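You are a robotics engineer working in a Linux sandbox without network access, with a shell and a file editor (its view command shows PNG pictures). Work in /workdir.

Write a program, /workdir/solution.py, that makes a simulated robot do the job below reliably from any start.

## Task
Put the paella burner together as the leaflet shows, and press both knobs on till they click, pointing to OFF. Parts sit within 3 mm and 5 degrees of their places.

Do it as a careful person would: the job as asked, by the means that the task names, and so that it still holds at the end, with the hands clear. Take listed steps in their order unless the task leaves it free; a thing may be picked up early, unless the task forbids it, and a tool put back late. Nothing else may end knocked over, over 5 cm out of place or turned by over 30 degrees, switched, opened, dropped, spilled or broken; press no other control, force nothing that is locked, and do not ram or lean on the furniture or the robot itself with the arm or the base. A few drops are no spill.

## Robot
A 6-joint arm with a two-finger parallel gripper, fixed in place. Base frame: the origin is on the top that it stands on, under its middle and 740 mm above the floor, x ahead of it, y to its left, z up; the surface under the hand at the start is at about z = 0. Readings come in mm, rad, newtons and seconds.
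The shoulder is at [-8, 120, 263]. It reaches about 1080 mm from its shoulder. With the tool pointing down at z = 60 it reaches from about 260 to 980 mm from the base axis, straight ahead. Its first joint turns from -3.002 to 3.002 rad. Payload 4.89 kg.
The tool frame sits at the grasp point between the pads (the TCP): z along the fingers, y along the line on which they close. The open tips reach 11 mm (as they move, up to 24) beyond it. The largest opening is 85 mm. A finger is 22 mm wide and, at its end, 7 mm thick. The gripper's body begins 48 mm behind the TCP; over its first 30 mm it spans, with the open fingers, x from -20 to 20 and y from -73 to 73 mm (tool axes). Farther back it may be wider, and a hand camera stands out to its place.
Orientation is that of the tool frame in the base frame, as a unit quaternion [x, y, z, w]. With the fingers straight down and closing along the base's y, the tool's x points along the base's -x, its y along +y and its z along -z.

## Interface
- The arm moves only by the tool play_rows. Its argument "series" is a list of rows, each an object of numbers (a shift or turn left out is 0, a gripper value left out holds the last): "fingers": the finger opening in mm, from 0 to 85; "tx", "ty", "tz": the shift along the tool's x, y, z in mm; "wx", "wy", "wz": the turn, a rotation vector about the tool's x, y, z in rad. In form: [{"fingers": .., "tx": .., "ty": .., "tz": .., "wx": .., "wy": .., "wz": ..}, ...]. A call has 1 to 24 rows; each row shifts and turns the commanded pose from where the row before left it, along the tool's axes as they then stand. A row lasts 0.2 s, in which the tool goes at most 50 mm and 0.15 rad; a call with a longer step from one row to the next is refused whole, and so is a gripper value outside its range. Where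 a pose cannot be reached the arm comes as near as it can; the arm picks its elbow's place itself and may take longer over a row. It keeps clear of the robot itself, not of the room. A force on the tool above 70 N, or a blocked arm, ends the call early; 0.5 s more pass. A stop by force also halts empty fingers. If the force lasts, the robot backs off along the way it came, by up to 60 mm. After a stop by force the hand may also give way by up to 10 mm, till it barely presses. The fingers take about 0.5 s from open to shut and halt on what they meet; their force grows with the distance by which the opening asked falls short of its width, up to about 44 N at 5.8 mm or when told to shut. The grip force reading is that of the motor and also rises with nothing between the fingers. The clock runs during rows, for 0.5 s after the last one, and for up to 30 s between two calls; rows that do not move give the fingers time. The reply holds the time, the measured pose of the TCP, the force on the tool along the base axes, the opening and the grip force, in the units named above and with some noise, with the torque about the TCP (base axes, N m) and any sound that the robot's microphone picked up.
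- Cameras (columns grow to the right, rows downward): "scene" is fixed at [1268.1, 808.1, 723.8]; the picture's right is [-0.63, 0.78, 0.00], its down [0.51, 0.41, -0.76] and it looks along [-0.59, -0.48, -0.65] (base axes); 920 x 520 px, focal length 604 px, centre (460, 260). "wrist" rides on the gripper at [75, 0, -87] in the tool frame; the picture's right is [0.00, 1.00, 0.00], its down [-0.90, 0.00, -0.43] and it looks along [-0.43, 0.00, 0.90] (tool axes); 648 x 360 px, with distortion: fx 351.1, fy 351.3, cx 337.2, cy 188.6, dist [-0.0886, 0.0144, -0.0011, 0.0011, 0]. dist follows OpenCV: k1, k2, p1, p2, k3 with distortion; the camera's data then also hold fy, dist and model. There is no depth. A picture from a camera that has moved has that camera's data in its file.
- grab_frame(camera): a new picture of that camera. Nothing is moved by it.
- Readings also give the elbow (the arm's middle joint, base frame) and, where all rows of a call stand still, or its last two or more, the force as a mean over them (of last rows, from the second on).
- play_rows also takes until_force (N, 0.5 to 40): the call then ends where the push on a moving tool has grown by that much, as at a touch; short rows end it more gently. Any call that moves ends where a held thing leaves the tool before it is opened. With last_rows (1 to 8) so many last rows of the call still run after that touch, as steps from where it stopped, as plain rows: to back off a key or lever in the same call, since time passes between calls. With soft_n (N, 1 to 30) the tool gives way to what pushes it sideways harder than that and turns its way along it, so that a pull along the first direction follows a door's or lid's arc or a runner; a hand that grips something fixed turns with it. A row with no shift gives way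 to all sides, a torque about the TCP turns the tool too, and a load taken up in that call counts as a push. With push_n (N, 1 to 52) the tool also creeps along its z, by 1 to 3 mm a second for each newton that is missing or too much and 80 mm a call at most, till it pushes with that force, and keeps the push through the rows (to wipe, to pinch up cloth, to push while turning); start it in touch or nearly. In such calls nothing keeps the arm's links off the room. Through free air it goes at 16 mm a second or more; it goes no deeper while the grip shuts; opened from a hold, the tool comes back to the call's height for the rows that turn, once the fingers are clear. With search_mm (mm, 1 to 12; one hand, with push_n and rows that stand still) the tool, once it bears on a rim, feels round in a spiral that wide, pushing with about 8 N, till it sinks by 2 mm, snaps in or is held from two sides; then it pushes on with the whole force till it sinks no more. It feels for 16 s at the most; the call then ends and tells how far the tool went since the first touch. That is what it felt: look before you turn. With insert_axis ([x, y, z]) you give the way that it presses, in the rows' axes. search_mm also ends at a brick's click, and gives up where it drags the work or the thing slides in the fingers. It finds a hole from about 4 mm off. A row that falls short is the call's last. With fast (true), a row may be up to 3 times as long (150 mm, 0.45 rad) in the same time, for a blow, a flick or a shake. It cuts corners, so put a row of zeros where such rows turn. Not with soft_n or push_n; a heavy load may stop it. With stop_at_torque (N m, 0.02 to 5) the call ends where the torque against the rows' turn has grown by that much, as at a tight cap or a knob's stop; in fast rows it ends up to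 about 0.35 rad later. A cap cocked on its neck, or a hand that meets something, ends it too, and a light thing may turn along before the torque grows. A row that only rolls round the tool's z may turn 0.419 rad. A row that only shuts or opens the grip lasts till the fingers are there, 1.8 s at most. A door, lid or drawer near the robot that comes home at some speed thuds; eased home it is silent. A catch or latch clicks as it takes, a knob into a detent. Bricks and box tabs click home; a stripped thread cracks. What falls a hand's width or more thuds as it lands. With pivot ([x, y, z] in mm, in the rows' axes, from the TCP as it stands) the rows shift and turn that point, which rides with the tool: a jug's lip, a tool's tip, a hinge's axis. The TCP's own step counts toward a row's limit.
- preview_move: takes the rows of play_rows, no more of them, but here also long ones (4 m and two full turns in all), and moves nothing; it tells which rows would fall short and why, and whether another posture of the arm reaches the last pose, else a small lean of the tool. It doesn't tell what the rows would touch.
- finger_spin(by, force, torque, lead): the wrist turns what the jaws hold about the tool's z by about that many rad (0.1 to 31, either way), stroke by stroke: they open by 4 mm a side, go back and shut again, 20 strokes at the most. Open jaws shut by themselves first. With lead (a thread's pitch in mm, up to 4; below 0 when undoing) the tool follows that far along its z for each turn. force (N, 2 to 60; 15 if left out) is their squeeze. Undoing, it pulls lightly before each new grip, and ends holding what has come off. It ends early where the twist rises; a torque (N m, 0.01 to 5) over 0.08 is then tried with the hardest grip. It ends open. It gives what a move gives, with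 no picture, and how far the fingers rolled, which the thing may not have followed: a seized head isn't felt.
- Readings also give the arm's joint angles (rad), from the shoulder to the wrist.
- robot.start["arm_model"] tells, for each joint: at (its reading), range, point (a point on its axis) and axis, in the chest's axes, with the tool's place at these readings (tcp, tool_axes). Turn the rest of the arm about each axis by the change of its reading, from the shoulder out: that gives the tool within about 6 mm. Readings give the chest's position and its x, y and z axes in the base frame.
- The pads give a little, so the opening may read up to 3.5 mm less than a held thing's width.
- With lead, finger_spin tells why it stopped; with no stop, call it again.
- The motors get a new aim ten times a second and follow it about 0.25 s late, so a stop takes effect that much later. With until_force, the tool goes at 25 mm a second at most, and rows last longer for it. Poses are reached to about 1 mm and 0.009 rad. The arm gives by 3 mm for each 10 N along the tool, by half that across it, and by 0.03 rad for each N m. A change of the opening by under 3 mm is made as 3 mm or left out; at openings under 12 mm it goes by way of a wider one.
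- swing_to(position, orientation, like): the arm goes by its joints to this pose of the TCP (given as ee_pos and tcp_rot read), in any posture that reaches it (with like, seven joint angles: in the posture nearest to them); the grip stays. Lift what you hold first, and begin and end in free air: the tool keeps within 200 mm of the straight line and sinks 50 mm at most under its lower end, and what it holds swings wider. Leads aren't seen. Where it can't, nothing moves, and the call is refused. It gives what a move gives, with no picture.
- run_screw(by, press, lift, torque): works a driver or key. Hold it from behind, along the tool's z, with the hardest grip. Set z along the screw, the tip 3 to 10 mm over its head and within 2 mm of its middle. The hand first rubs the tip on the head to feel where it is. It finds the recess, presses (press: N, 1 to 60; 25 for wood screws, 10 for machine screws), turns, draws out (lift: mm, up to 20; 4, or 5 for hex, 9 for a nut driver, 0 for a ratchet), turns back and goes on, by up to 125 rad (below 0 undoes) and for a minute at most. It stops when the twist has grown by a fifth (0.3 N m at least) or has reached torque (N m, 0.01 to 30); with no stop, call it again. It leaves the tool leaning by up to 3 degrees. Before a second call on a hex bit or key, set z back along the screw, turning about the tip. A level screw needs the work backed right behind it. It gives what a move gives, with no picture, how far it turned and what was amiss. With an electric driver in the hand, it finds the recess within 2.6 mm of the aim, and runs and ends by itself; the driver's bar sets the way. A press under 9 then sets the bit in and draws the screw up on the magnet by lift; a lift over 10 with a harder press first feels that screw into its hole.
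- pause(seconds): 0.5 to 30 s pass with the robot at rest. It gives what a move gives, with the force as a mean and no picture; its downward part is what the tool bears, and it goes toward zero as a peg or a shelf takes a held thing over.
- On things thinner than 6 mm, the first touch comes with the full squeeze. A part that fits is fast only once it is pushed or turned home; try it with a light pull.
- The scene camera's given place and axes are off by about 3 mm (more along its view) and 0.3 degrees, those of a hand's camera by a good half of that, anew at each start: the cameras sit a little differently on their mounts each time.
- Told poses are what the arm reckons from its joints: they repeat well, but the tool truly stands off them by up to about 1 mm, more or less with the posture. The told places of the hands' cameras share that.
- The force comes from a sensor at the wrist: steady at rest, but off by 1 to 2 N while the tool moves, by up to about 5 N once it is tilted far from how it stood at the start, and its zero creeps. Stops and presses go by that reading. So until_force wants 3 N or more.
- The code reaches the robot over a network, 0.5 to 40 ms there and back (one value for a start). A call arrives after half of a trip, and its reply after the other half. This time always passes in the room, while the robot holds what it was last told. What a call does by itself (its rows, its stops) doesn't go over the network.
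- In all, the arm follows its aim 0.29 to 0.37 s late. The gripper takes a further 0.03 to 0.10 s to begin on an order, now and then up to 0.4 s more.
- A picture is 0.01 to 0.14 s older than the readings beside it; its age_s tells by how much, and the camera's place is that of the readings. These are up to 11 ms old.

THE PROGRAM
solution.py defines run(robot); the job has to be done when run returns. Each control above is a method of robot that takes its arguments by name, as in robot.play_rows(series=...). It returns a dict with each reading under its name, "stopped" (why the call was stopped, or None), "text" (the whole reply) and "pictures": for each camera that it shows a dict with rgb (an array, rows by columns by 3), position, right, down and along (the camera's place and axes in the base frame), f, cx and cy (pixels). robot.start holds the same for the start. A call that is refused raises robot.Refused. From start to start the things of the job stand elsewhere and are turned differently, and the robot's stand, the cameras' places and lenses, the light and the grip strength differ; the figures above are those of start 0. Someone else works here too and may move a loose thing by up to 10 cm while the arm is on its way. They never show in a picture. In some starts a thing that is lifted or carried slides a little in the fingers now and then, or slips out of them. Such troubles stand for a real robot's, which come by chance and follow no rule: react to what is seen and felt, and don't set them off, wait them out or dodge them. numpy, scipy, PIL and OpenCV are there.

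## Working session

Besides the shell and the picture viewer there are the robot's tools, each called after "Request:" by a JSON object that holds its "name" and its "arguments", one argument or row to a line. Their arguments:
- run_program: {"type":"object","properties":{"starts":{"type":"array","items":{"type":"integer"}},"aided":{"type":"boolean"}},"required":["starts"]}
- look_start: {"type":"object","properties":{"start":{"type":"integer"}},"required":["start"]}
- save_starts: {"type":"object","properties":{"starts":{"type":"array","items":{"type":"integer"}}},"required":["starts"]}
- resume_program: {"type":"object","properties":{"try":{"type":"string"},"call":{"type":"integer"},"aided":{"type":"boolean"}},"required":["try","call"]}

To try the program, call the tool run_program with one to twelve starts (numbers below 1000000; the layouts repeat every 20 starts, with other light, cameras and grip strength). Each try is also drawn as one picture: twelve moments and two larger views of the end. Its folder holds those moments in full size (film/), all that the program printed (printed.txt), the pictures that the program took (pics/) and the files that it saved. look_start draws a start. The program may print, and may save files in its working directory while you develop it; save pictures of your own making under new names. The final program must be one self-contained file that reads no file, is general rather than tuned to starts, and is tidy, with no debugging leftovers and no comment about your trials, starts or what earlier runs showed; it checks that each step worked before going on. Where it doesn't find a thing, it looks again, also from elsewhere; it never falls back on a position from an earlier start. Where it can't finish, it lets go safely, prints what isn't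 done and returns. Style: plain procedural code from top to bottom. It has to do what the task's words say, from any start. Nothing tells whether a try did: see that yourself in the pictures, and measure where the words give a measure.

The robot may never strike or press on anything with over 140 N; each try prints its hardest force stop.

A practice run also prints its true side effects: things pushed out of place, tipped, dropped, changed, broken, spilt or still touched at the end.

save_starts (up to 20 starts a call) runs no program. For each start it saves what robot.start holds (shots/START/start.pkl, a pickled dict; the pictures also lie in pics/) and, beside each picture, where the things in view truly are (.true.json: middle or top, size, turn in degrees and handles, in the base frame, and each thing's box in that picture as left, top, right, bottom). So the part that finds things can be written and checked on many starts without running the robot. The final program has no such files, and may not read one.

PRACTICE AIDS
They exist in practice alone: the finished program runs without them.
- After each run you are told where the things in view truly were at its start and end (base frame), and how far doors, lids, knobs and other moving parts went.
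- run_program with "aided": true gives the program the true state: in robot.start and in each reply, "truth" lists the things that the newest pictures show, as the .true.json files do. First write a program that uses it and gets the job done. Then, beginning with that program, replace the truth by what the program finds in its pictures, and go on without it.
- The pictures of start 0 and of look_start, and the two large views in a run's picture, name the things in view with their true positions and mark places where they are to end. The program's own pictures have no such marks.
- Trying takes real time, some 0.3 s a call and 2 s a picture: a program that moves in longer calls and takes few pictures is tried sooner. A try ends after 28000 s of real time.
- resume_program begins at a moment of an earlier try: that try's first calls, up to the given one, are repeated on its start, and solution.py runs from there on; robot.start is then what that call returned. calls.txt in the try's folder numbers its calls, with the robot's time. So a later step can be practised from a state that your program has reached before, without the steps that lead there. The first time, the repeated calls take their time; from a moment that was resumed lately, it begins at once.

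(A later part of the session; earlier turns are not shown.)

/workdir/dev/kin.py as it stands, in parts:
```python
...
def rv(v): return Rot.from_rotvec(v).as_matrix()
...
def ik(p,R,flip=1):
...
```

```bash
cd /workdir; cat > dev/ex_base.py <<'EOF'
import pickle, time
CAM_R=Rot.from_matrix(np.c_[[0,1,0],[-.9025,0,-.4307],[-.4307,0,.9025]]).as_matrix(); CAM_P=np.array([75,0,-86.5])
def cam_pose(target, az, el, dist, up=0.0):
    az,el=np.radians(az),np.radians(el)
    a=-np.array([np.cos(el)*np.cos(az),np.cos(el)*np.sin(az),np.sin(el)])
    right=np.array([-np.sin(az),np.cos(az),0.])
    Rc=np.c_[right,np.cross(a,right),a]
    R=Rc@CAM_R.T
    return np.array(target)-a*dist-R@CAM_P,R
def tool_view(target, yaw, tilt, dist, side=0, row=0):
    """tool heading yaw (direction from camera to fingers), tilted so that camera looks flatter by tilt"""
    R=rv(Z*np.radians(yaw))@rv(np.array([0,-1.,0])*np.radians(tilt))@rv(np.array([1.,0,0])*np.radians(side))@np.diag([-1.,1,-1])
    d=CAM_R@np.array([0,row,1.]); d/=np.linalg.norm(d)
    return np.array(target)-R@(CAM_P+d*dist),R
SHOTS=[]
def swing(robot,p,R):
    q=ik(p,R)
    if q is None: print('no ik',p); return None
    try:
        return robot.swing_to(position=[float(x) for x in p],orientation=[float(x) for x in Rot.from_matrix(R).as_quat()],like=[float(x) for x in np.insert(q,2,0)])
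    except robot.Refused as e:
        print('refused',e); return None
def shot(robot,name,p,R,via=300):
    last=SHOTS[-1] if SHOTS else None
    if via and last is not None:
        lp=np.array(last['ee_pos']); lR=Rot.from_quat(last['tcp_rot']).as_matrix()
        swing(robot,np.r_[lp[:2],max(via,lp[2])],lR)
        swing(robot,np.r_[p[:2],max(via,p[2])],R)
    r=swing(robot,p,R)
    if r is None: return
    robot.pause(seconds=0.6)
    g=robot.grab_frame(camera='wrist')
    SHOTS.append(dict(name=name,ee_pos=g.get('ee_pos',r['ee_pos']),tcp_rot=g.get('tcp_rot',r['tcp_rot']),pic=g['pictures']['wrist']))
    print(len(SHOTS)-1,name,np.round(p),r['stopped'])
def thing(robot,name):
    return [t for t in robot.start['truth'] if t['name']==name]
EOF
cat > dev/ex1.py <<'EOF'
def run(robot):
    f=thing(robot,'burner frame')[0]; y=np.radians(f['yaw']); ex=np.array([np.cos(y),np.sin(y),0]); ey=np.cross(Z,ex)
    hub=np.r_[f['centre'][:2],0]-80*ex
    L=lambda x,y,z: hub+x*ex+y*ey+z*Z
    for yaw in (0,90,170,-90):
        shot(robot,f'frame{yaw}',*tool_view(L(60,0,50),yaw,-10,400,row=-0.15),via=0)
    for yaw in (0,90,170,-90):
        shot(robot,f'hub{yaw}',*tool_view(L(30,0,50),yaw,-5,230,row=-0.1),via=0)
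    for yaw,t in ((0,-20),(90,-10),(170,0),(-90,-10),(-90,20),(0,10)):
        shot(robot,f'plate{yaw}',*tool_view(L(205,0,75),yaw,t,160,row=-0.1),via=0)
    for yaw,t in ((0,-20),(-90,-10),(-90,25),(170,0)):
        shot(robot,f'post{yaw}',*tool_view(L(-65,-112,65),yaw,t,170,row=-0.1),via=0)
    shot(robot,'side',*tool_view(L(150,0,50),-90,45,260,row=-0.1),via=0)
    shot(robot,'side2',*tool_view(L(0,0,50),-90,45,300,row=-0.1),via=0)
    lf=np.array([528,-60,133.])
    shot(robot,'leaf',*tool_view(lf,-86,25,330,row=-0.1),via=300)
    shot(robot,'leaf',*tool_view(lf+[110,30,-50],-86,25,220,row=-0.1),via=0)
    shot(robot,'leaf',*tool_view(lf+[-110,30,-50],-86,25,220,row=-0.1),via=0)
    c=np.r_[thing(robot,'large burner ring')[0]['centre'][:2],20]
    for yaw,t in ((0,0),(0,30),(-60,30),(-100,30)):
        shot(robot,f'large{yaw}',*tool_view(c,yaw,t,300,row=-0.15),via=300)
    c=np.r_[thing(robot,'small burner ring')[0]['centre'][:2],20]
    for yaw,t in ((170,0),(-90,0),(-90,30),(-140,25)):
        shot(robot,f'small{yaw}',*tool_view(c,yaw,t,230,row=-0.15),via=300)
    c=np.array([220,413,6.])
    for yaw,t in ((0,-20),(90,-20),(170,-10),(-90,20)):
        shot(robot,f'sup{yaw}',*tool_view(c,yaw,t,190,row=-0.15),via=200)
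    c=np.array([223,315,35.])
    for yaw,t in ((0,-20),(90,-20),(170,-10),(-90,25)):
        shot(robot,f'hold{yaw}',*tool_view(c,yaw,t,200,row=-0.15),via=200)
    c=np.array([602,412,12.])
    for yaw,t in ((0,-20),(90,-10),(170,0),(-90,20),(0,30)):
        shot(robot,f'knob{yaw}',*tool_view(c,yaw,t,160,row=-0.15),via=200)
    pickle.dump(SHOTS,open('shots.pkl','wb'))
EOF
cat dev/kin.py dev/ex_base.py dev/ex1.py > solution.py
```

```text
(no output)
```

Request:
{"name": "run_program", "arguments": {
  "starts": [4],
  "aided": true
}}

```text
start 4: the program ran to its end; ended at 233 s after 172 calls; force stops 0; side effects: none; picture: runs/004_start4/film.png
truly, at the start (base frame, mm): burner frame middle [548.0, 212.0, 43.0], turned -176.0 degrees; small burner ring middle [270.0, 128.0, 20.0], turned -165.0 degrees; large burner ring middle [891.0, 198.0, 20.0], turned -176.0 degrees; pan support middle [220.0, 413.0, 6.0], turned 152.0 degrees; pan support middle [223.0, 315.0, 35.0], turned 180.0 degrees; pan support middle [119.0, 207.0, 6.0], turned -117.0 degrees; gas knob middle [320.0, 280.0, 12.0], turned -111.0 degrees; gas knob middle [602.0, 412.0, 12.0], turned -167.0 degrees; leaflet middle [528.0, -79.0, 133.0], turned -176.0 degrees
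truly, at the end (base frame, mm): burner frame middle [548.0, 212.0, 43.0], turned -176.0 degrees; small burner ring middle [270.0, 128.0, 20.0], turned -165.0 degrees; large burner ring middle [891.0, 198.0, 20.0], turned -176.0 degrees; pan support middle [220.0, 413.0, 6.0], turned 152.0 degrees; pan support middle [223.0, 315.0, 35.0], turned 180.0 degrees; gas knob middle [534.0, 405.0, 12.0], turned -159.0 degrees; support holder middle [215.0, 315.0, 27.0], turned -180.0 degrees
0 frame0 [578. 213. 349.] None
1 frame90 [568. 224. 349.] None
2 frame170 [558. 215. 349.] None
3 frame-90 [568. 203. 349.] None
4 hub0 [606. 215. 180.] None
5 hub90 [598. 224. 180.] None
6 hub170 [590. 217. 180.] None
7 hub-90 [598. 207. 180.] None
8 plate0 [465. 203. 128.] None
9 plate90 [423. 235. 134.] None
10 plate170 [403. 207. 139.] None
11 plate-90 [423. 172. 134.] None
12 plate-90 [423. 206. 142.] None
13 plate0 [433. 203. 142.] None
14 post0 [726. 334. 128.] None
15 post-90 [685. 304. 134.] None
16 post-90 [685. 349. 139.] None
17 post170 [668. 337. 138.] None
18 side [478. 328. 153.] None
19 side2 [628. 375. 170.] None
20 leaf [519.  68. 320.] None
21 leaf [634.  20. 192.] None
22 leaf [414.  20. 192.] None
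23 large0 [878. 198. 220.] None
24 large0 [780. 198. 187.] None
25 large-60 [835. 294. 187.] None
no ik [910.29872538 307.4485104  300.        ]
no ik [910.29872538 307.4485104  187.26043054]
26 small170 [262. 129. 153.] None
27 small-90 [270. 120. 153.] None
28 small-90 [270. 188. 140.] None
29 small-140 [308. 160. 144.] None
30 sup0 [271. 413.  89.] None
31 sup90 [220. 464.  89.] None
32 sup170 [185. 419.  96.] None
33 sup-90 [220. 427. 102.] None
34 hold0 [274. 315. 128.] None
35 hold90 [223. 366. 128.] None
36 hold170 [189. 321. 135.] None
37 hold-90 [223. 344. 137.] None
38 knob0 [651. 412.  65.] None
39 knob90 [602. 451.  73.] None
40 knob170 [574. 417.  79.] None
41 knob-90 [602. 408.  84.] None
42 knob0 [593. 412.  84.] None
```

```bash
cd /workdir; ls runs; ls runs/004*/ ; cat runs/004*/printed.txt
```

```text
002_start3
003_start0
004_start4
calls.txt
film
film.png
pics
printed.txt
shots.pkl
solution.py
0 frame0 [578. 213. 349.] None
1 frame90 [568. 224. 349.] None
2 frame170 [558. 215. 349.] None
3 frame-90 [568. 203. 349.] None
4 hub0 [606. 215. 180.] None
5 hub90 [598. 224. 180.] None
6 hub170 [590. 217. 180.] None
7 hub-90 [598. 207. 180.] None
8 plate0 [465. 203. 128.] None
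9 plate90 [423. 235. 134.] None
10 plate170 [403. 207. 139.] None
11 plate-90 [423. 172. 134.] None
12 plate-90 [423. 206. 142.] None
13 plate0 [433. 203. 142.] None
14 post0 [726. 334. 128.] None
15 post-90 [685. 304. 134.] None
16 post-90 [685. 349. 139.] None
17 post170 [668. 337. 138.] None
18 side [478. 328. 153.] None
19 side2 [628. 375. 170.] None
20 leaf [519.  68. 320.] None
21 leaf [634.  20. 192.] None
22 leaf [414.  20. 192.] None
23 large0 [878. 198. 220.] None
24 large0 [780. 198. 187.] None
25 large-60 [835. 294. 187.] None
no ik [910.29872538 307.4485104  300.        ]
no ik [910.29872538 307.4485104  187.26043054]
26 small170 [262. 129. 153.] None
27 small-90 [270. 120. 153.] None
28 small-90 [270. 188. 140.] None
29 small-140 [308. 160. 144.] None
30 sup0 [271. 413.  89.] None
31 sup90 [220. 464.  89.] None
32 sup170 [185. 419.  96.] None
33 sup-90 [220. 427. 102.] None
34 hold0 [274. 315. 128.] None
35 hold90 [223. 366. 128.] None
36 hold170 [189. 321. 135.] None
37 hold-90 [223. 344. 137.] None
38 knob0 [651. 412.  65.] None
39 knob90 [602. 451.  73.] None
40 knob170 [574. 417.  79.] None
41 knob-90 [602. 408.  84.] None
42 knob0 [593. 412.  84.] None
```

```bash
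cd /workdir; cp runs/004_start4/shots.pkl dev/shots4.pkl; cat > dev/sheet.py <<'EOF'
import sys,pickle,cv2,numpy as np
def sheet(ims,cols,out,scale=1):
    h=max(i.shape[0] for i in ims); w=max(i.shape[1] for i in ims)
    ims=[cv2.copyMakeBorder(i,0,h-i.shape[0],0,w-i.shape[1],0) for i in ims]
    while len(ims)%cols: ims.append(np.zeros_like(ims[0]))
    m=np.vstack([np.hstack(ims[i:i+cols]) for i in range(0,len(ims),cols)])
    if scale!=1: m=cv2.resize(m,None,fx=scale,fy=scale,interpolation=cv2.INTER_CUBIC if scale>1 else cv2.INTER_AREA)
    cv2.imwrite(out,m)
if __name__=='__main__':
    S=pickle.load(open(sys.argv[1],'rb')); ims=[]
    for i in map(int,sys.argv[4:]):
        im=S[i]['pic']['rgb'][:,:,::-1].copy(); cv2.putText(im,str(i),(5,20),0,.7,(0,255,0),2); ims.append(im)
    sheet(ims,int(sys.argv[3]),sys.argv[2])
EOF
python3 dev/sheet.py dev/shots4.pkl /tmp/a.png 3 0 4 5 8 9 10 11 12 13;  python3 dev/sheet.py dev/shots4.pkl /tmp/b.png 3 14 15 16 18 19 20 21 22 7
```

```text
(no output)
```

View /tmp/a.png

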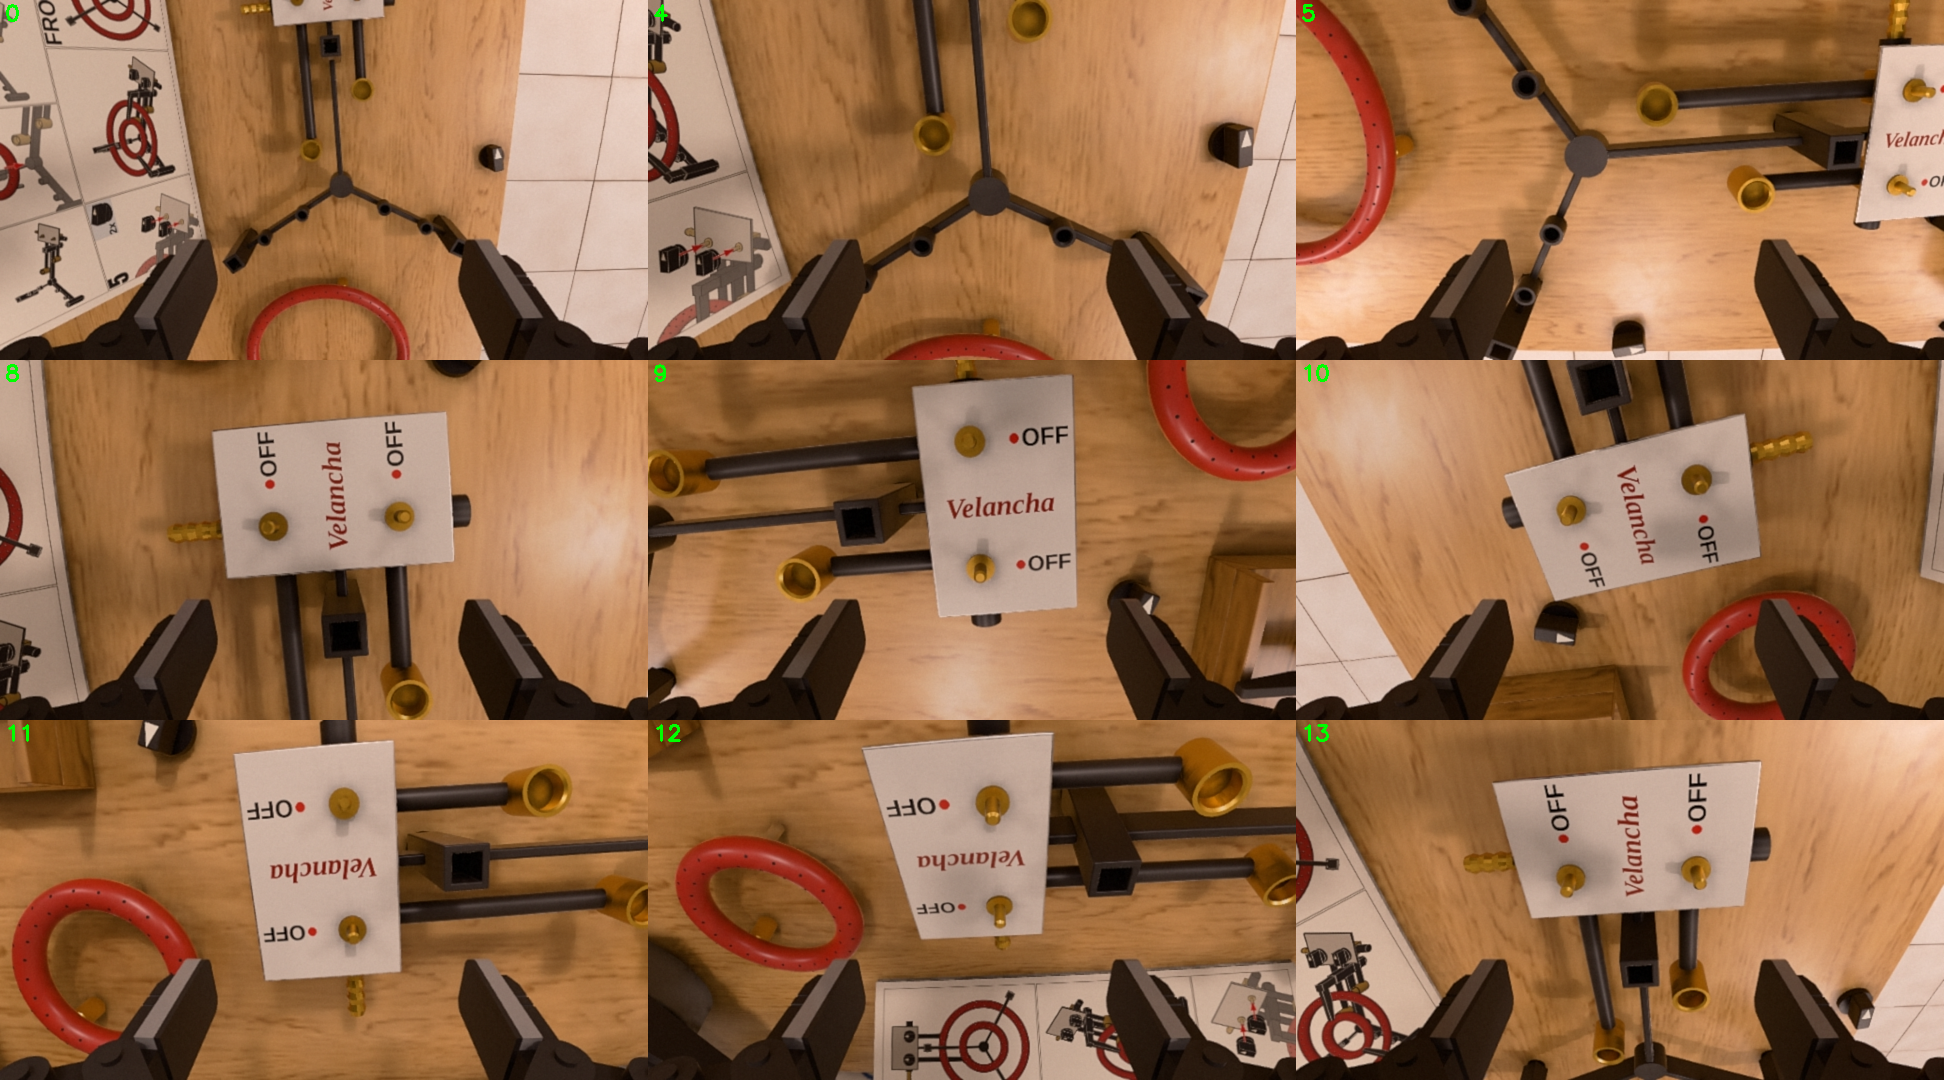

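View /tmp/b.png

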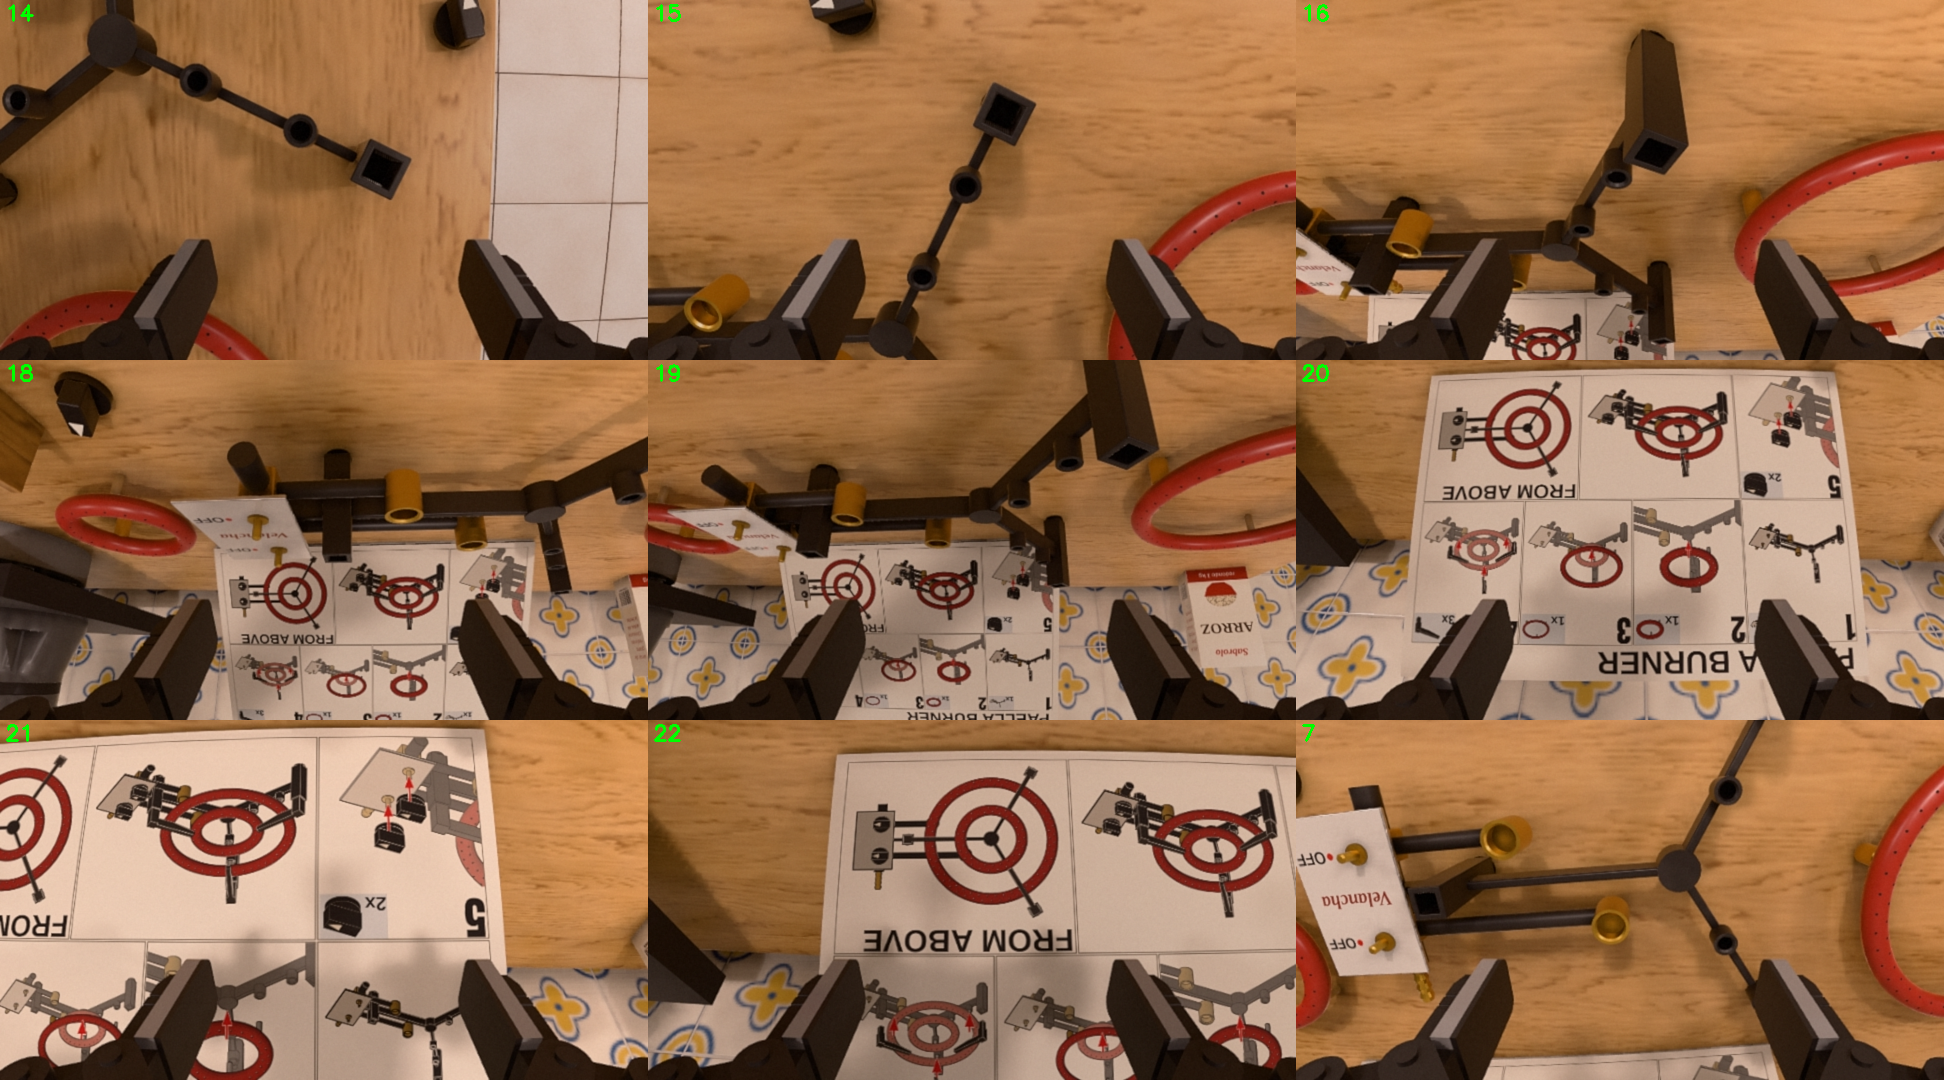

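```bash
cd /workdir; python3 dev/sheet.py dev/shots4.pkl /tmp/a.png 3 23 24 25 26 28 29 30 31 33;  python3 dev/sheet.py dev/shots4.pkl /tmp/b.png 3 34 35 37 38 39 41
```

```text
(no output)
```

View /tmp/a.png

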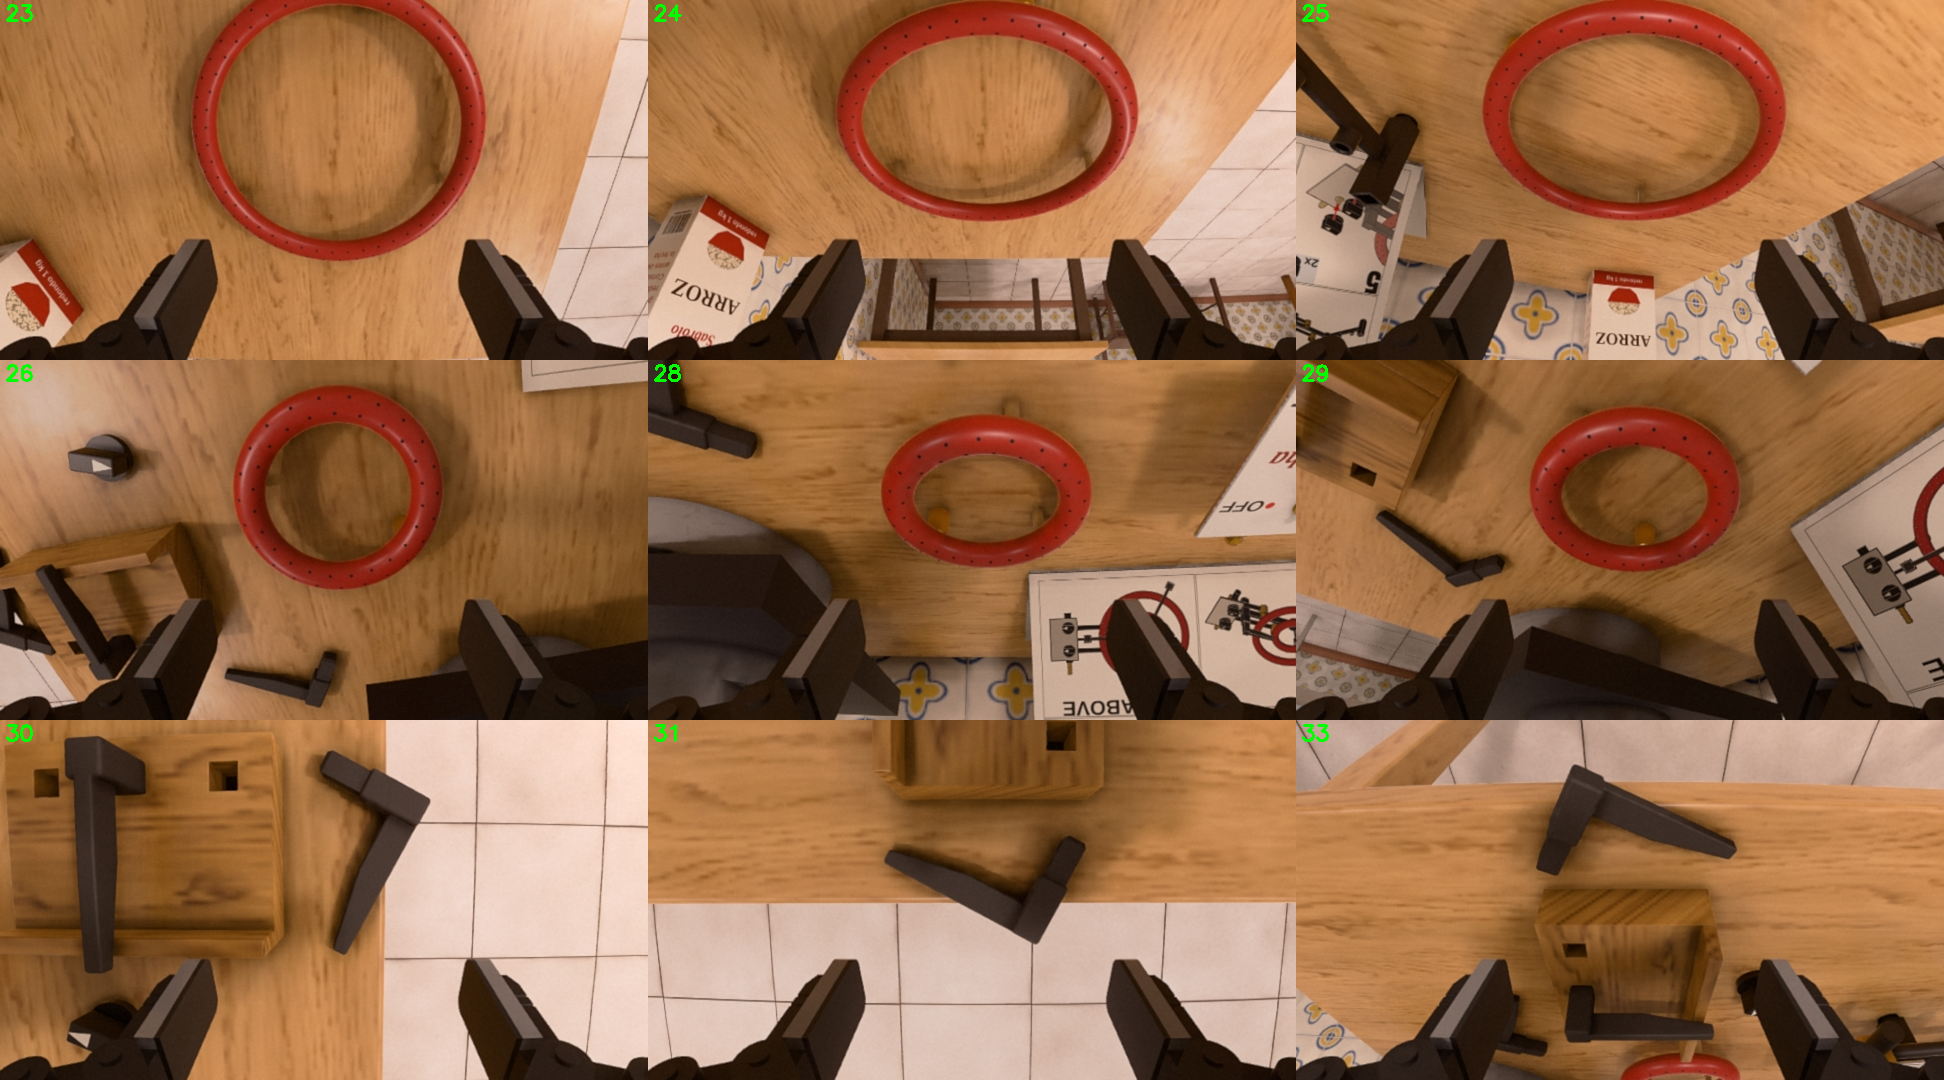

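View /tmp/b.png

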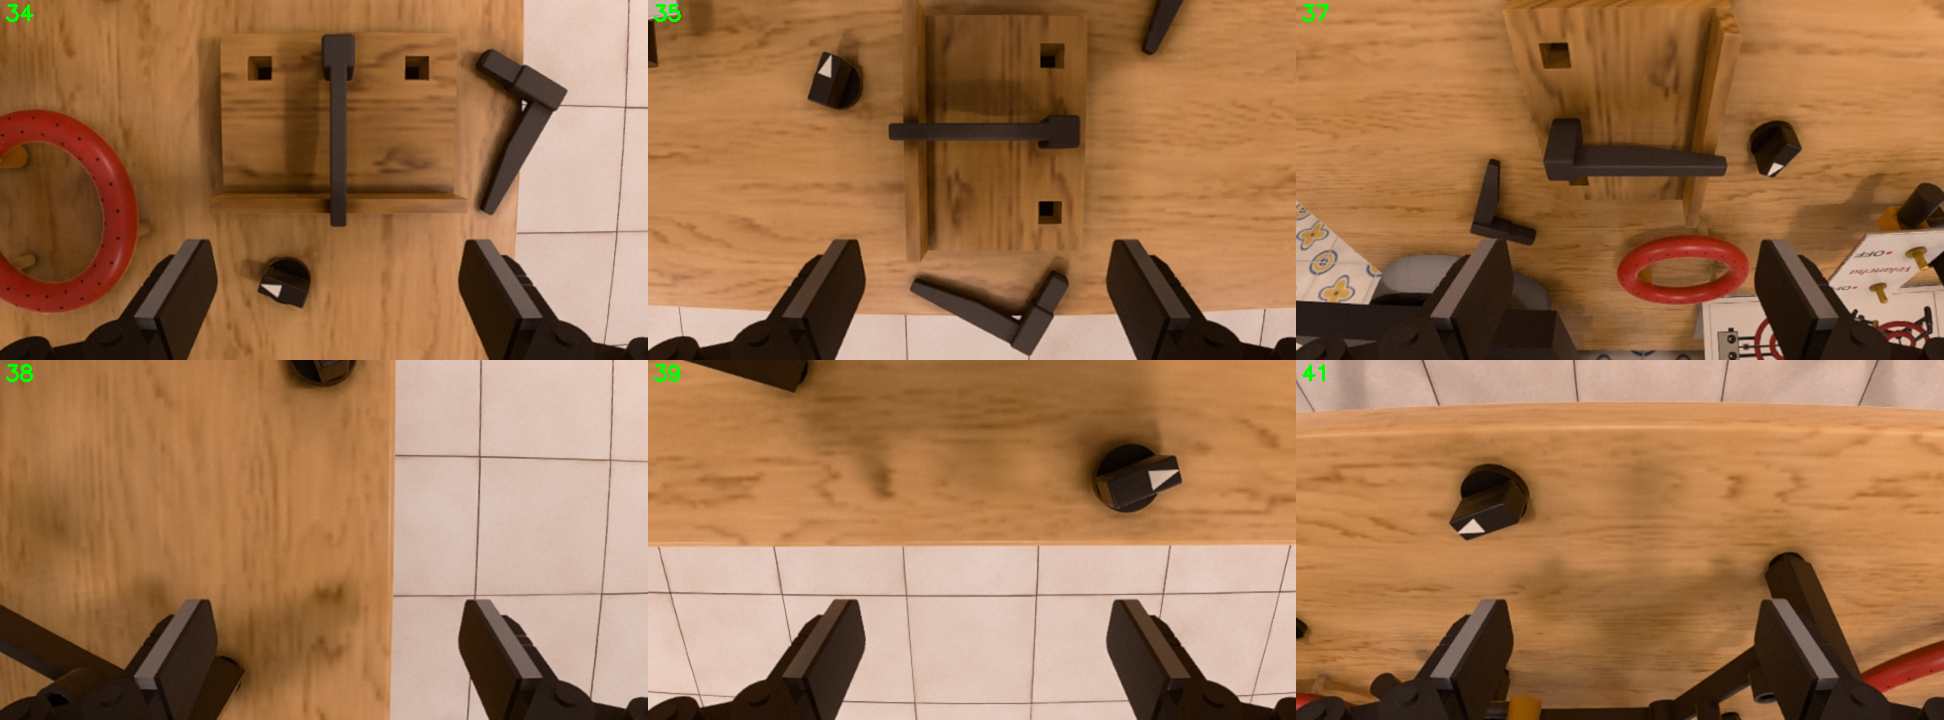

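```bash
cd /workdir
cat > dev/geo.py <<'EOF'
import numpy as np, cv2, pickle
from kin import *
def project(pic,P):
    d=np.asarray(P,float)-pic['position']; z=d@pic['along']
    x=d@pic['right']/z; y=d@pic['down']/z
    if 'dist' in pic:
        k1,k2,p1,p2,k3=pic['dist']; r=x*x+y*y; g=1+r*(k1+r*(k2+r*k3))
        x,y=x*g+2*p1*x*y+p2*(r+2*x*x), y*g+p1*(r+2*y*y)+2*p2*x*y
    return np.stack([pic['f']*x+pic['cx'],pic.get('fy',pic['f'])*y+pic['cy']],-1)
def ray(pic,uv):
    K=np.array([[pic['f'],0,pic['cx']],[0,pic.get('fy',pic['f']),pic['cy']],[0,0,1]])
    n=cv2.undistortPoints(np.array(uv,float).reshape(-1,1,2),K,pic.get('dist',np.zeros(5)))[:,0]
    d=n[:,:1]*pic['right']+n[:,1:]*pic['down']+pic['along']
    return d/np.linalg.norm(d,axis=1,keepdims=True)
def tri(obs):
    A=0;b=0
    for pic,uv in obs:
        d=ray(pic,uv)[0]; M=np.eye(3)-np.outer(d,d); A=A+M; b=b+M@pic['position']
    return np.linalg.solve(A,b)
def ortho(pic,o,ex,ey,xs,ys):
    P=o+xs[None,:,None]*ex+ys[:,None,None]*ey
    uv=project(pic,P).astype(np.float32)
    return cv2.remap(pic['rgb'],uv[...,0],uv[...,1],cv2.INTER_CUBIC)
EOF
cd dev; cat > t.py <<'EOF'
from geo import *
S=[s['pic'] for s in pickle.load(open('shots4.pkl','rb'))]
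T=lambda *a: tri([(S[a[i]],a[i+1]) for i in range(0,len(a),2)])
hub=T(4,(340,196),5,(290,156),7,(382,151),14,(112,42))
y=np.radians(-176); ex=np.array([np.cos(y),np.sin(y),0]); ey=np.cross(Z,ex)
def L(n,p): d=p-hub; print(n,np.round([d@ex,d@ey,p[2]],1))
print(hub)
L('post0',T(8,(345,275),9,(210,162),11,(465,147),12,(464,160),13,(343,252)))
L('post2',T(14,(381,168),15,(357,114),16,(360,152)))
L('cupL',T(14,(300,130),15,(317,187),16,(321,177)))
L('cupS',T(14,(196,81),15,(274,276),16,(287,227)))
L('sockL',T(8,(408,335),9,(151,219),11,(547,68),12,(571,68),13,(396,277)))
L('sockS',T(4,(285,135),5,(361,104),7,(315,202)))
L('collarA',T(8,(273,166),9,(321,81),11,(353,209),13,(275,160)))
L('collarB',T(8,(399,156),9,(332,208),11,(344,83),13,(400,151)))
L('dotA',T(8,(270,124),9,(366,78),11,(312,211),13,(267,118)))
L('dotB',T(8,(396,114),9,(373,204),11,(300,87),13,(401,109)))
L('c1',T(8,(213,71),9,(425,15),11,(265,260),13,(197,63)))
L('c2',T(8,(446,52),9,(428,246),11,(235,34),13,(464,41)))
L('c3',T(8,(227,218),9,(264,27),11,(400,251),13,(236,197)))
L('c4',T(8,(454,201),9,(291,256),11,(393,21),13,(448,185)))
L('tipB',T(8,(404,157),9,(331,216),12,(346,100),13,(404,163)))
L('barb',T(8,(168,173),10,(515,80),13,(168,143)))
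L('manif',T(8,(470,151),10,(207,152),13,(474,124)))
import cv2
from sheet import sheet
ims=[]
for i,(u,v) in [(8,(273,166)),(8,(399,156)),(9,(321,81)),(9,(332,208)),(10,(275,150)),(10,(400,120)),(11,(344,83)),(11,(353,209)),(12,(345,86)),(12,(351,195)),(13,(275,160)),(13,(400,155)),(18,(258,166)),(18,(278,195))]:
    ims.append(cv2.resize(S[i]['rgb'][v-25:v+25,u-25:u+25,::-1],None,fx=5,fy=5,interpolation=cv2.INTER_CUBIC))
sheet(ims,7,'/tmp/a.png')
g=lambda im:(255*(im/255.)**0.55).astype(np.uint8)
ims=[cv2.resize(g(S[i]['rgb'][v-h:v+h,u-w:u+w,::-1]),(600,400),interpolation=cv2.INTER_CUBIC) for i,u,v,w,h in [(15,345,140,105,70),(18,300,140,135,90),(19,400,100,135,90),(31,340,175,114,76),(41,195,145,66,44),(39,485,120,66,44)]]
sheet(ims,3,'/tmp/b.png')
EOF
python3 t.py
```

```text
[627.21351675 216.02415887  53.17097898]
post0 [148.9   0.2  82. ]
post2 [ -74.9 -131.6   82.9]
cupL [-54.5 -96.1  64. ]
cupS [-26.8 -46.6  61.5]
sockL [104.  -31.3  62.4]
sockS [45.7 30.7 55.9]
collarA [199.3  30.6  65.9]
collarB [199.7 -30.5  65.3]
dotA [220.1  30.9  63. ]
dotB [220.3 -30.5  63.2]
c1 [247.9  56.6  63.4]
c2 [248.5 -56.7  61.8]
c3 [175.2  57.1  62. ]
c4 [175.6 -57.   62.3]
tipB [199.7 -30.1  77.9]
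barb [199.6  96.3  39.8]
manif [198.9 -75.2  39.2]
```

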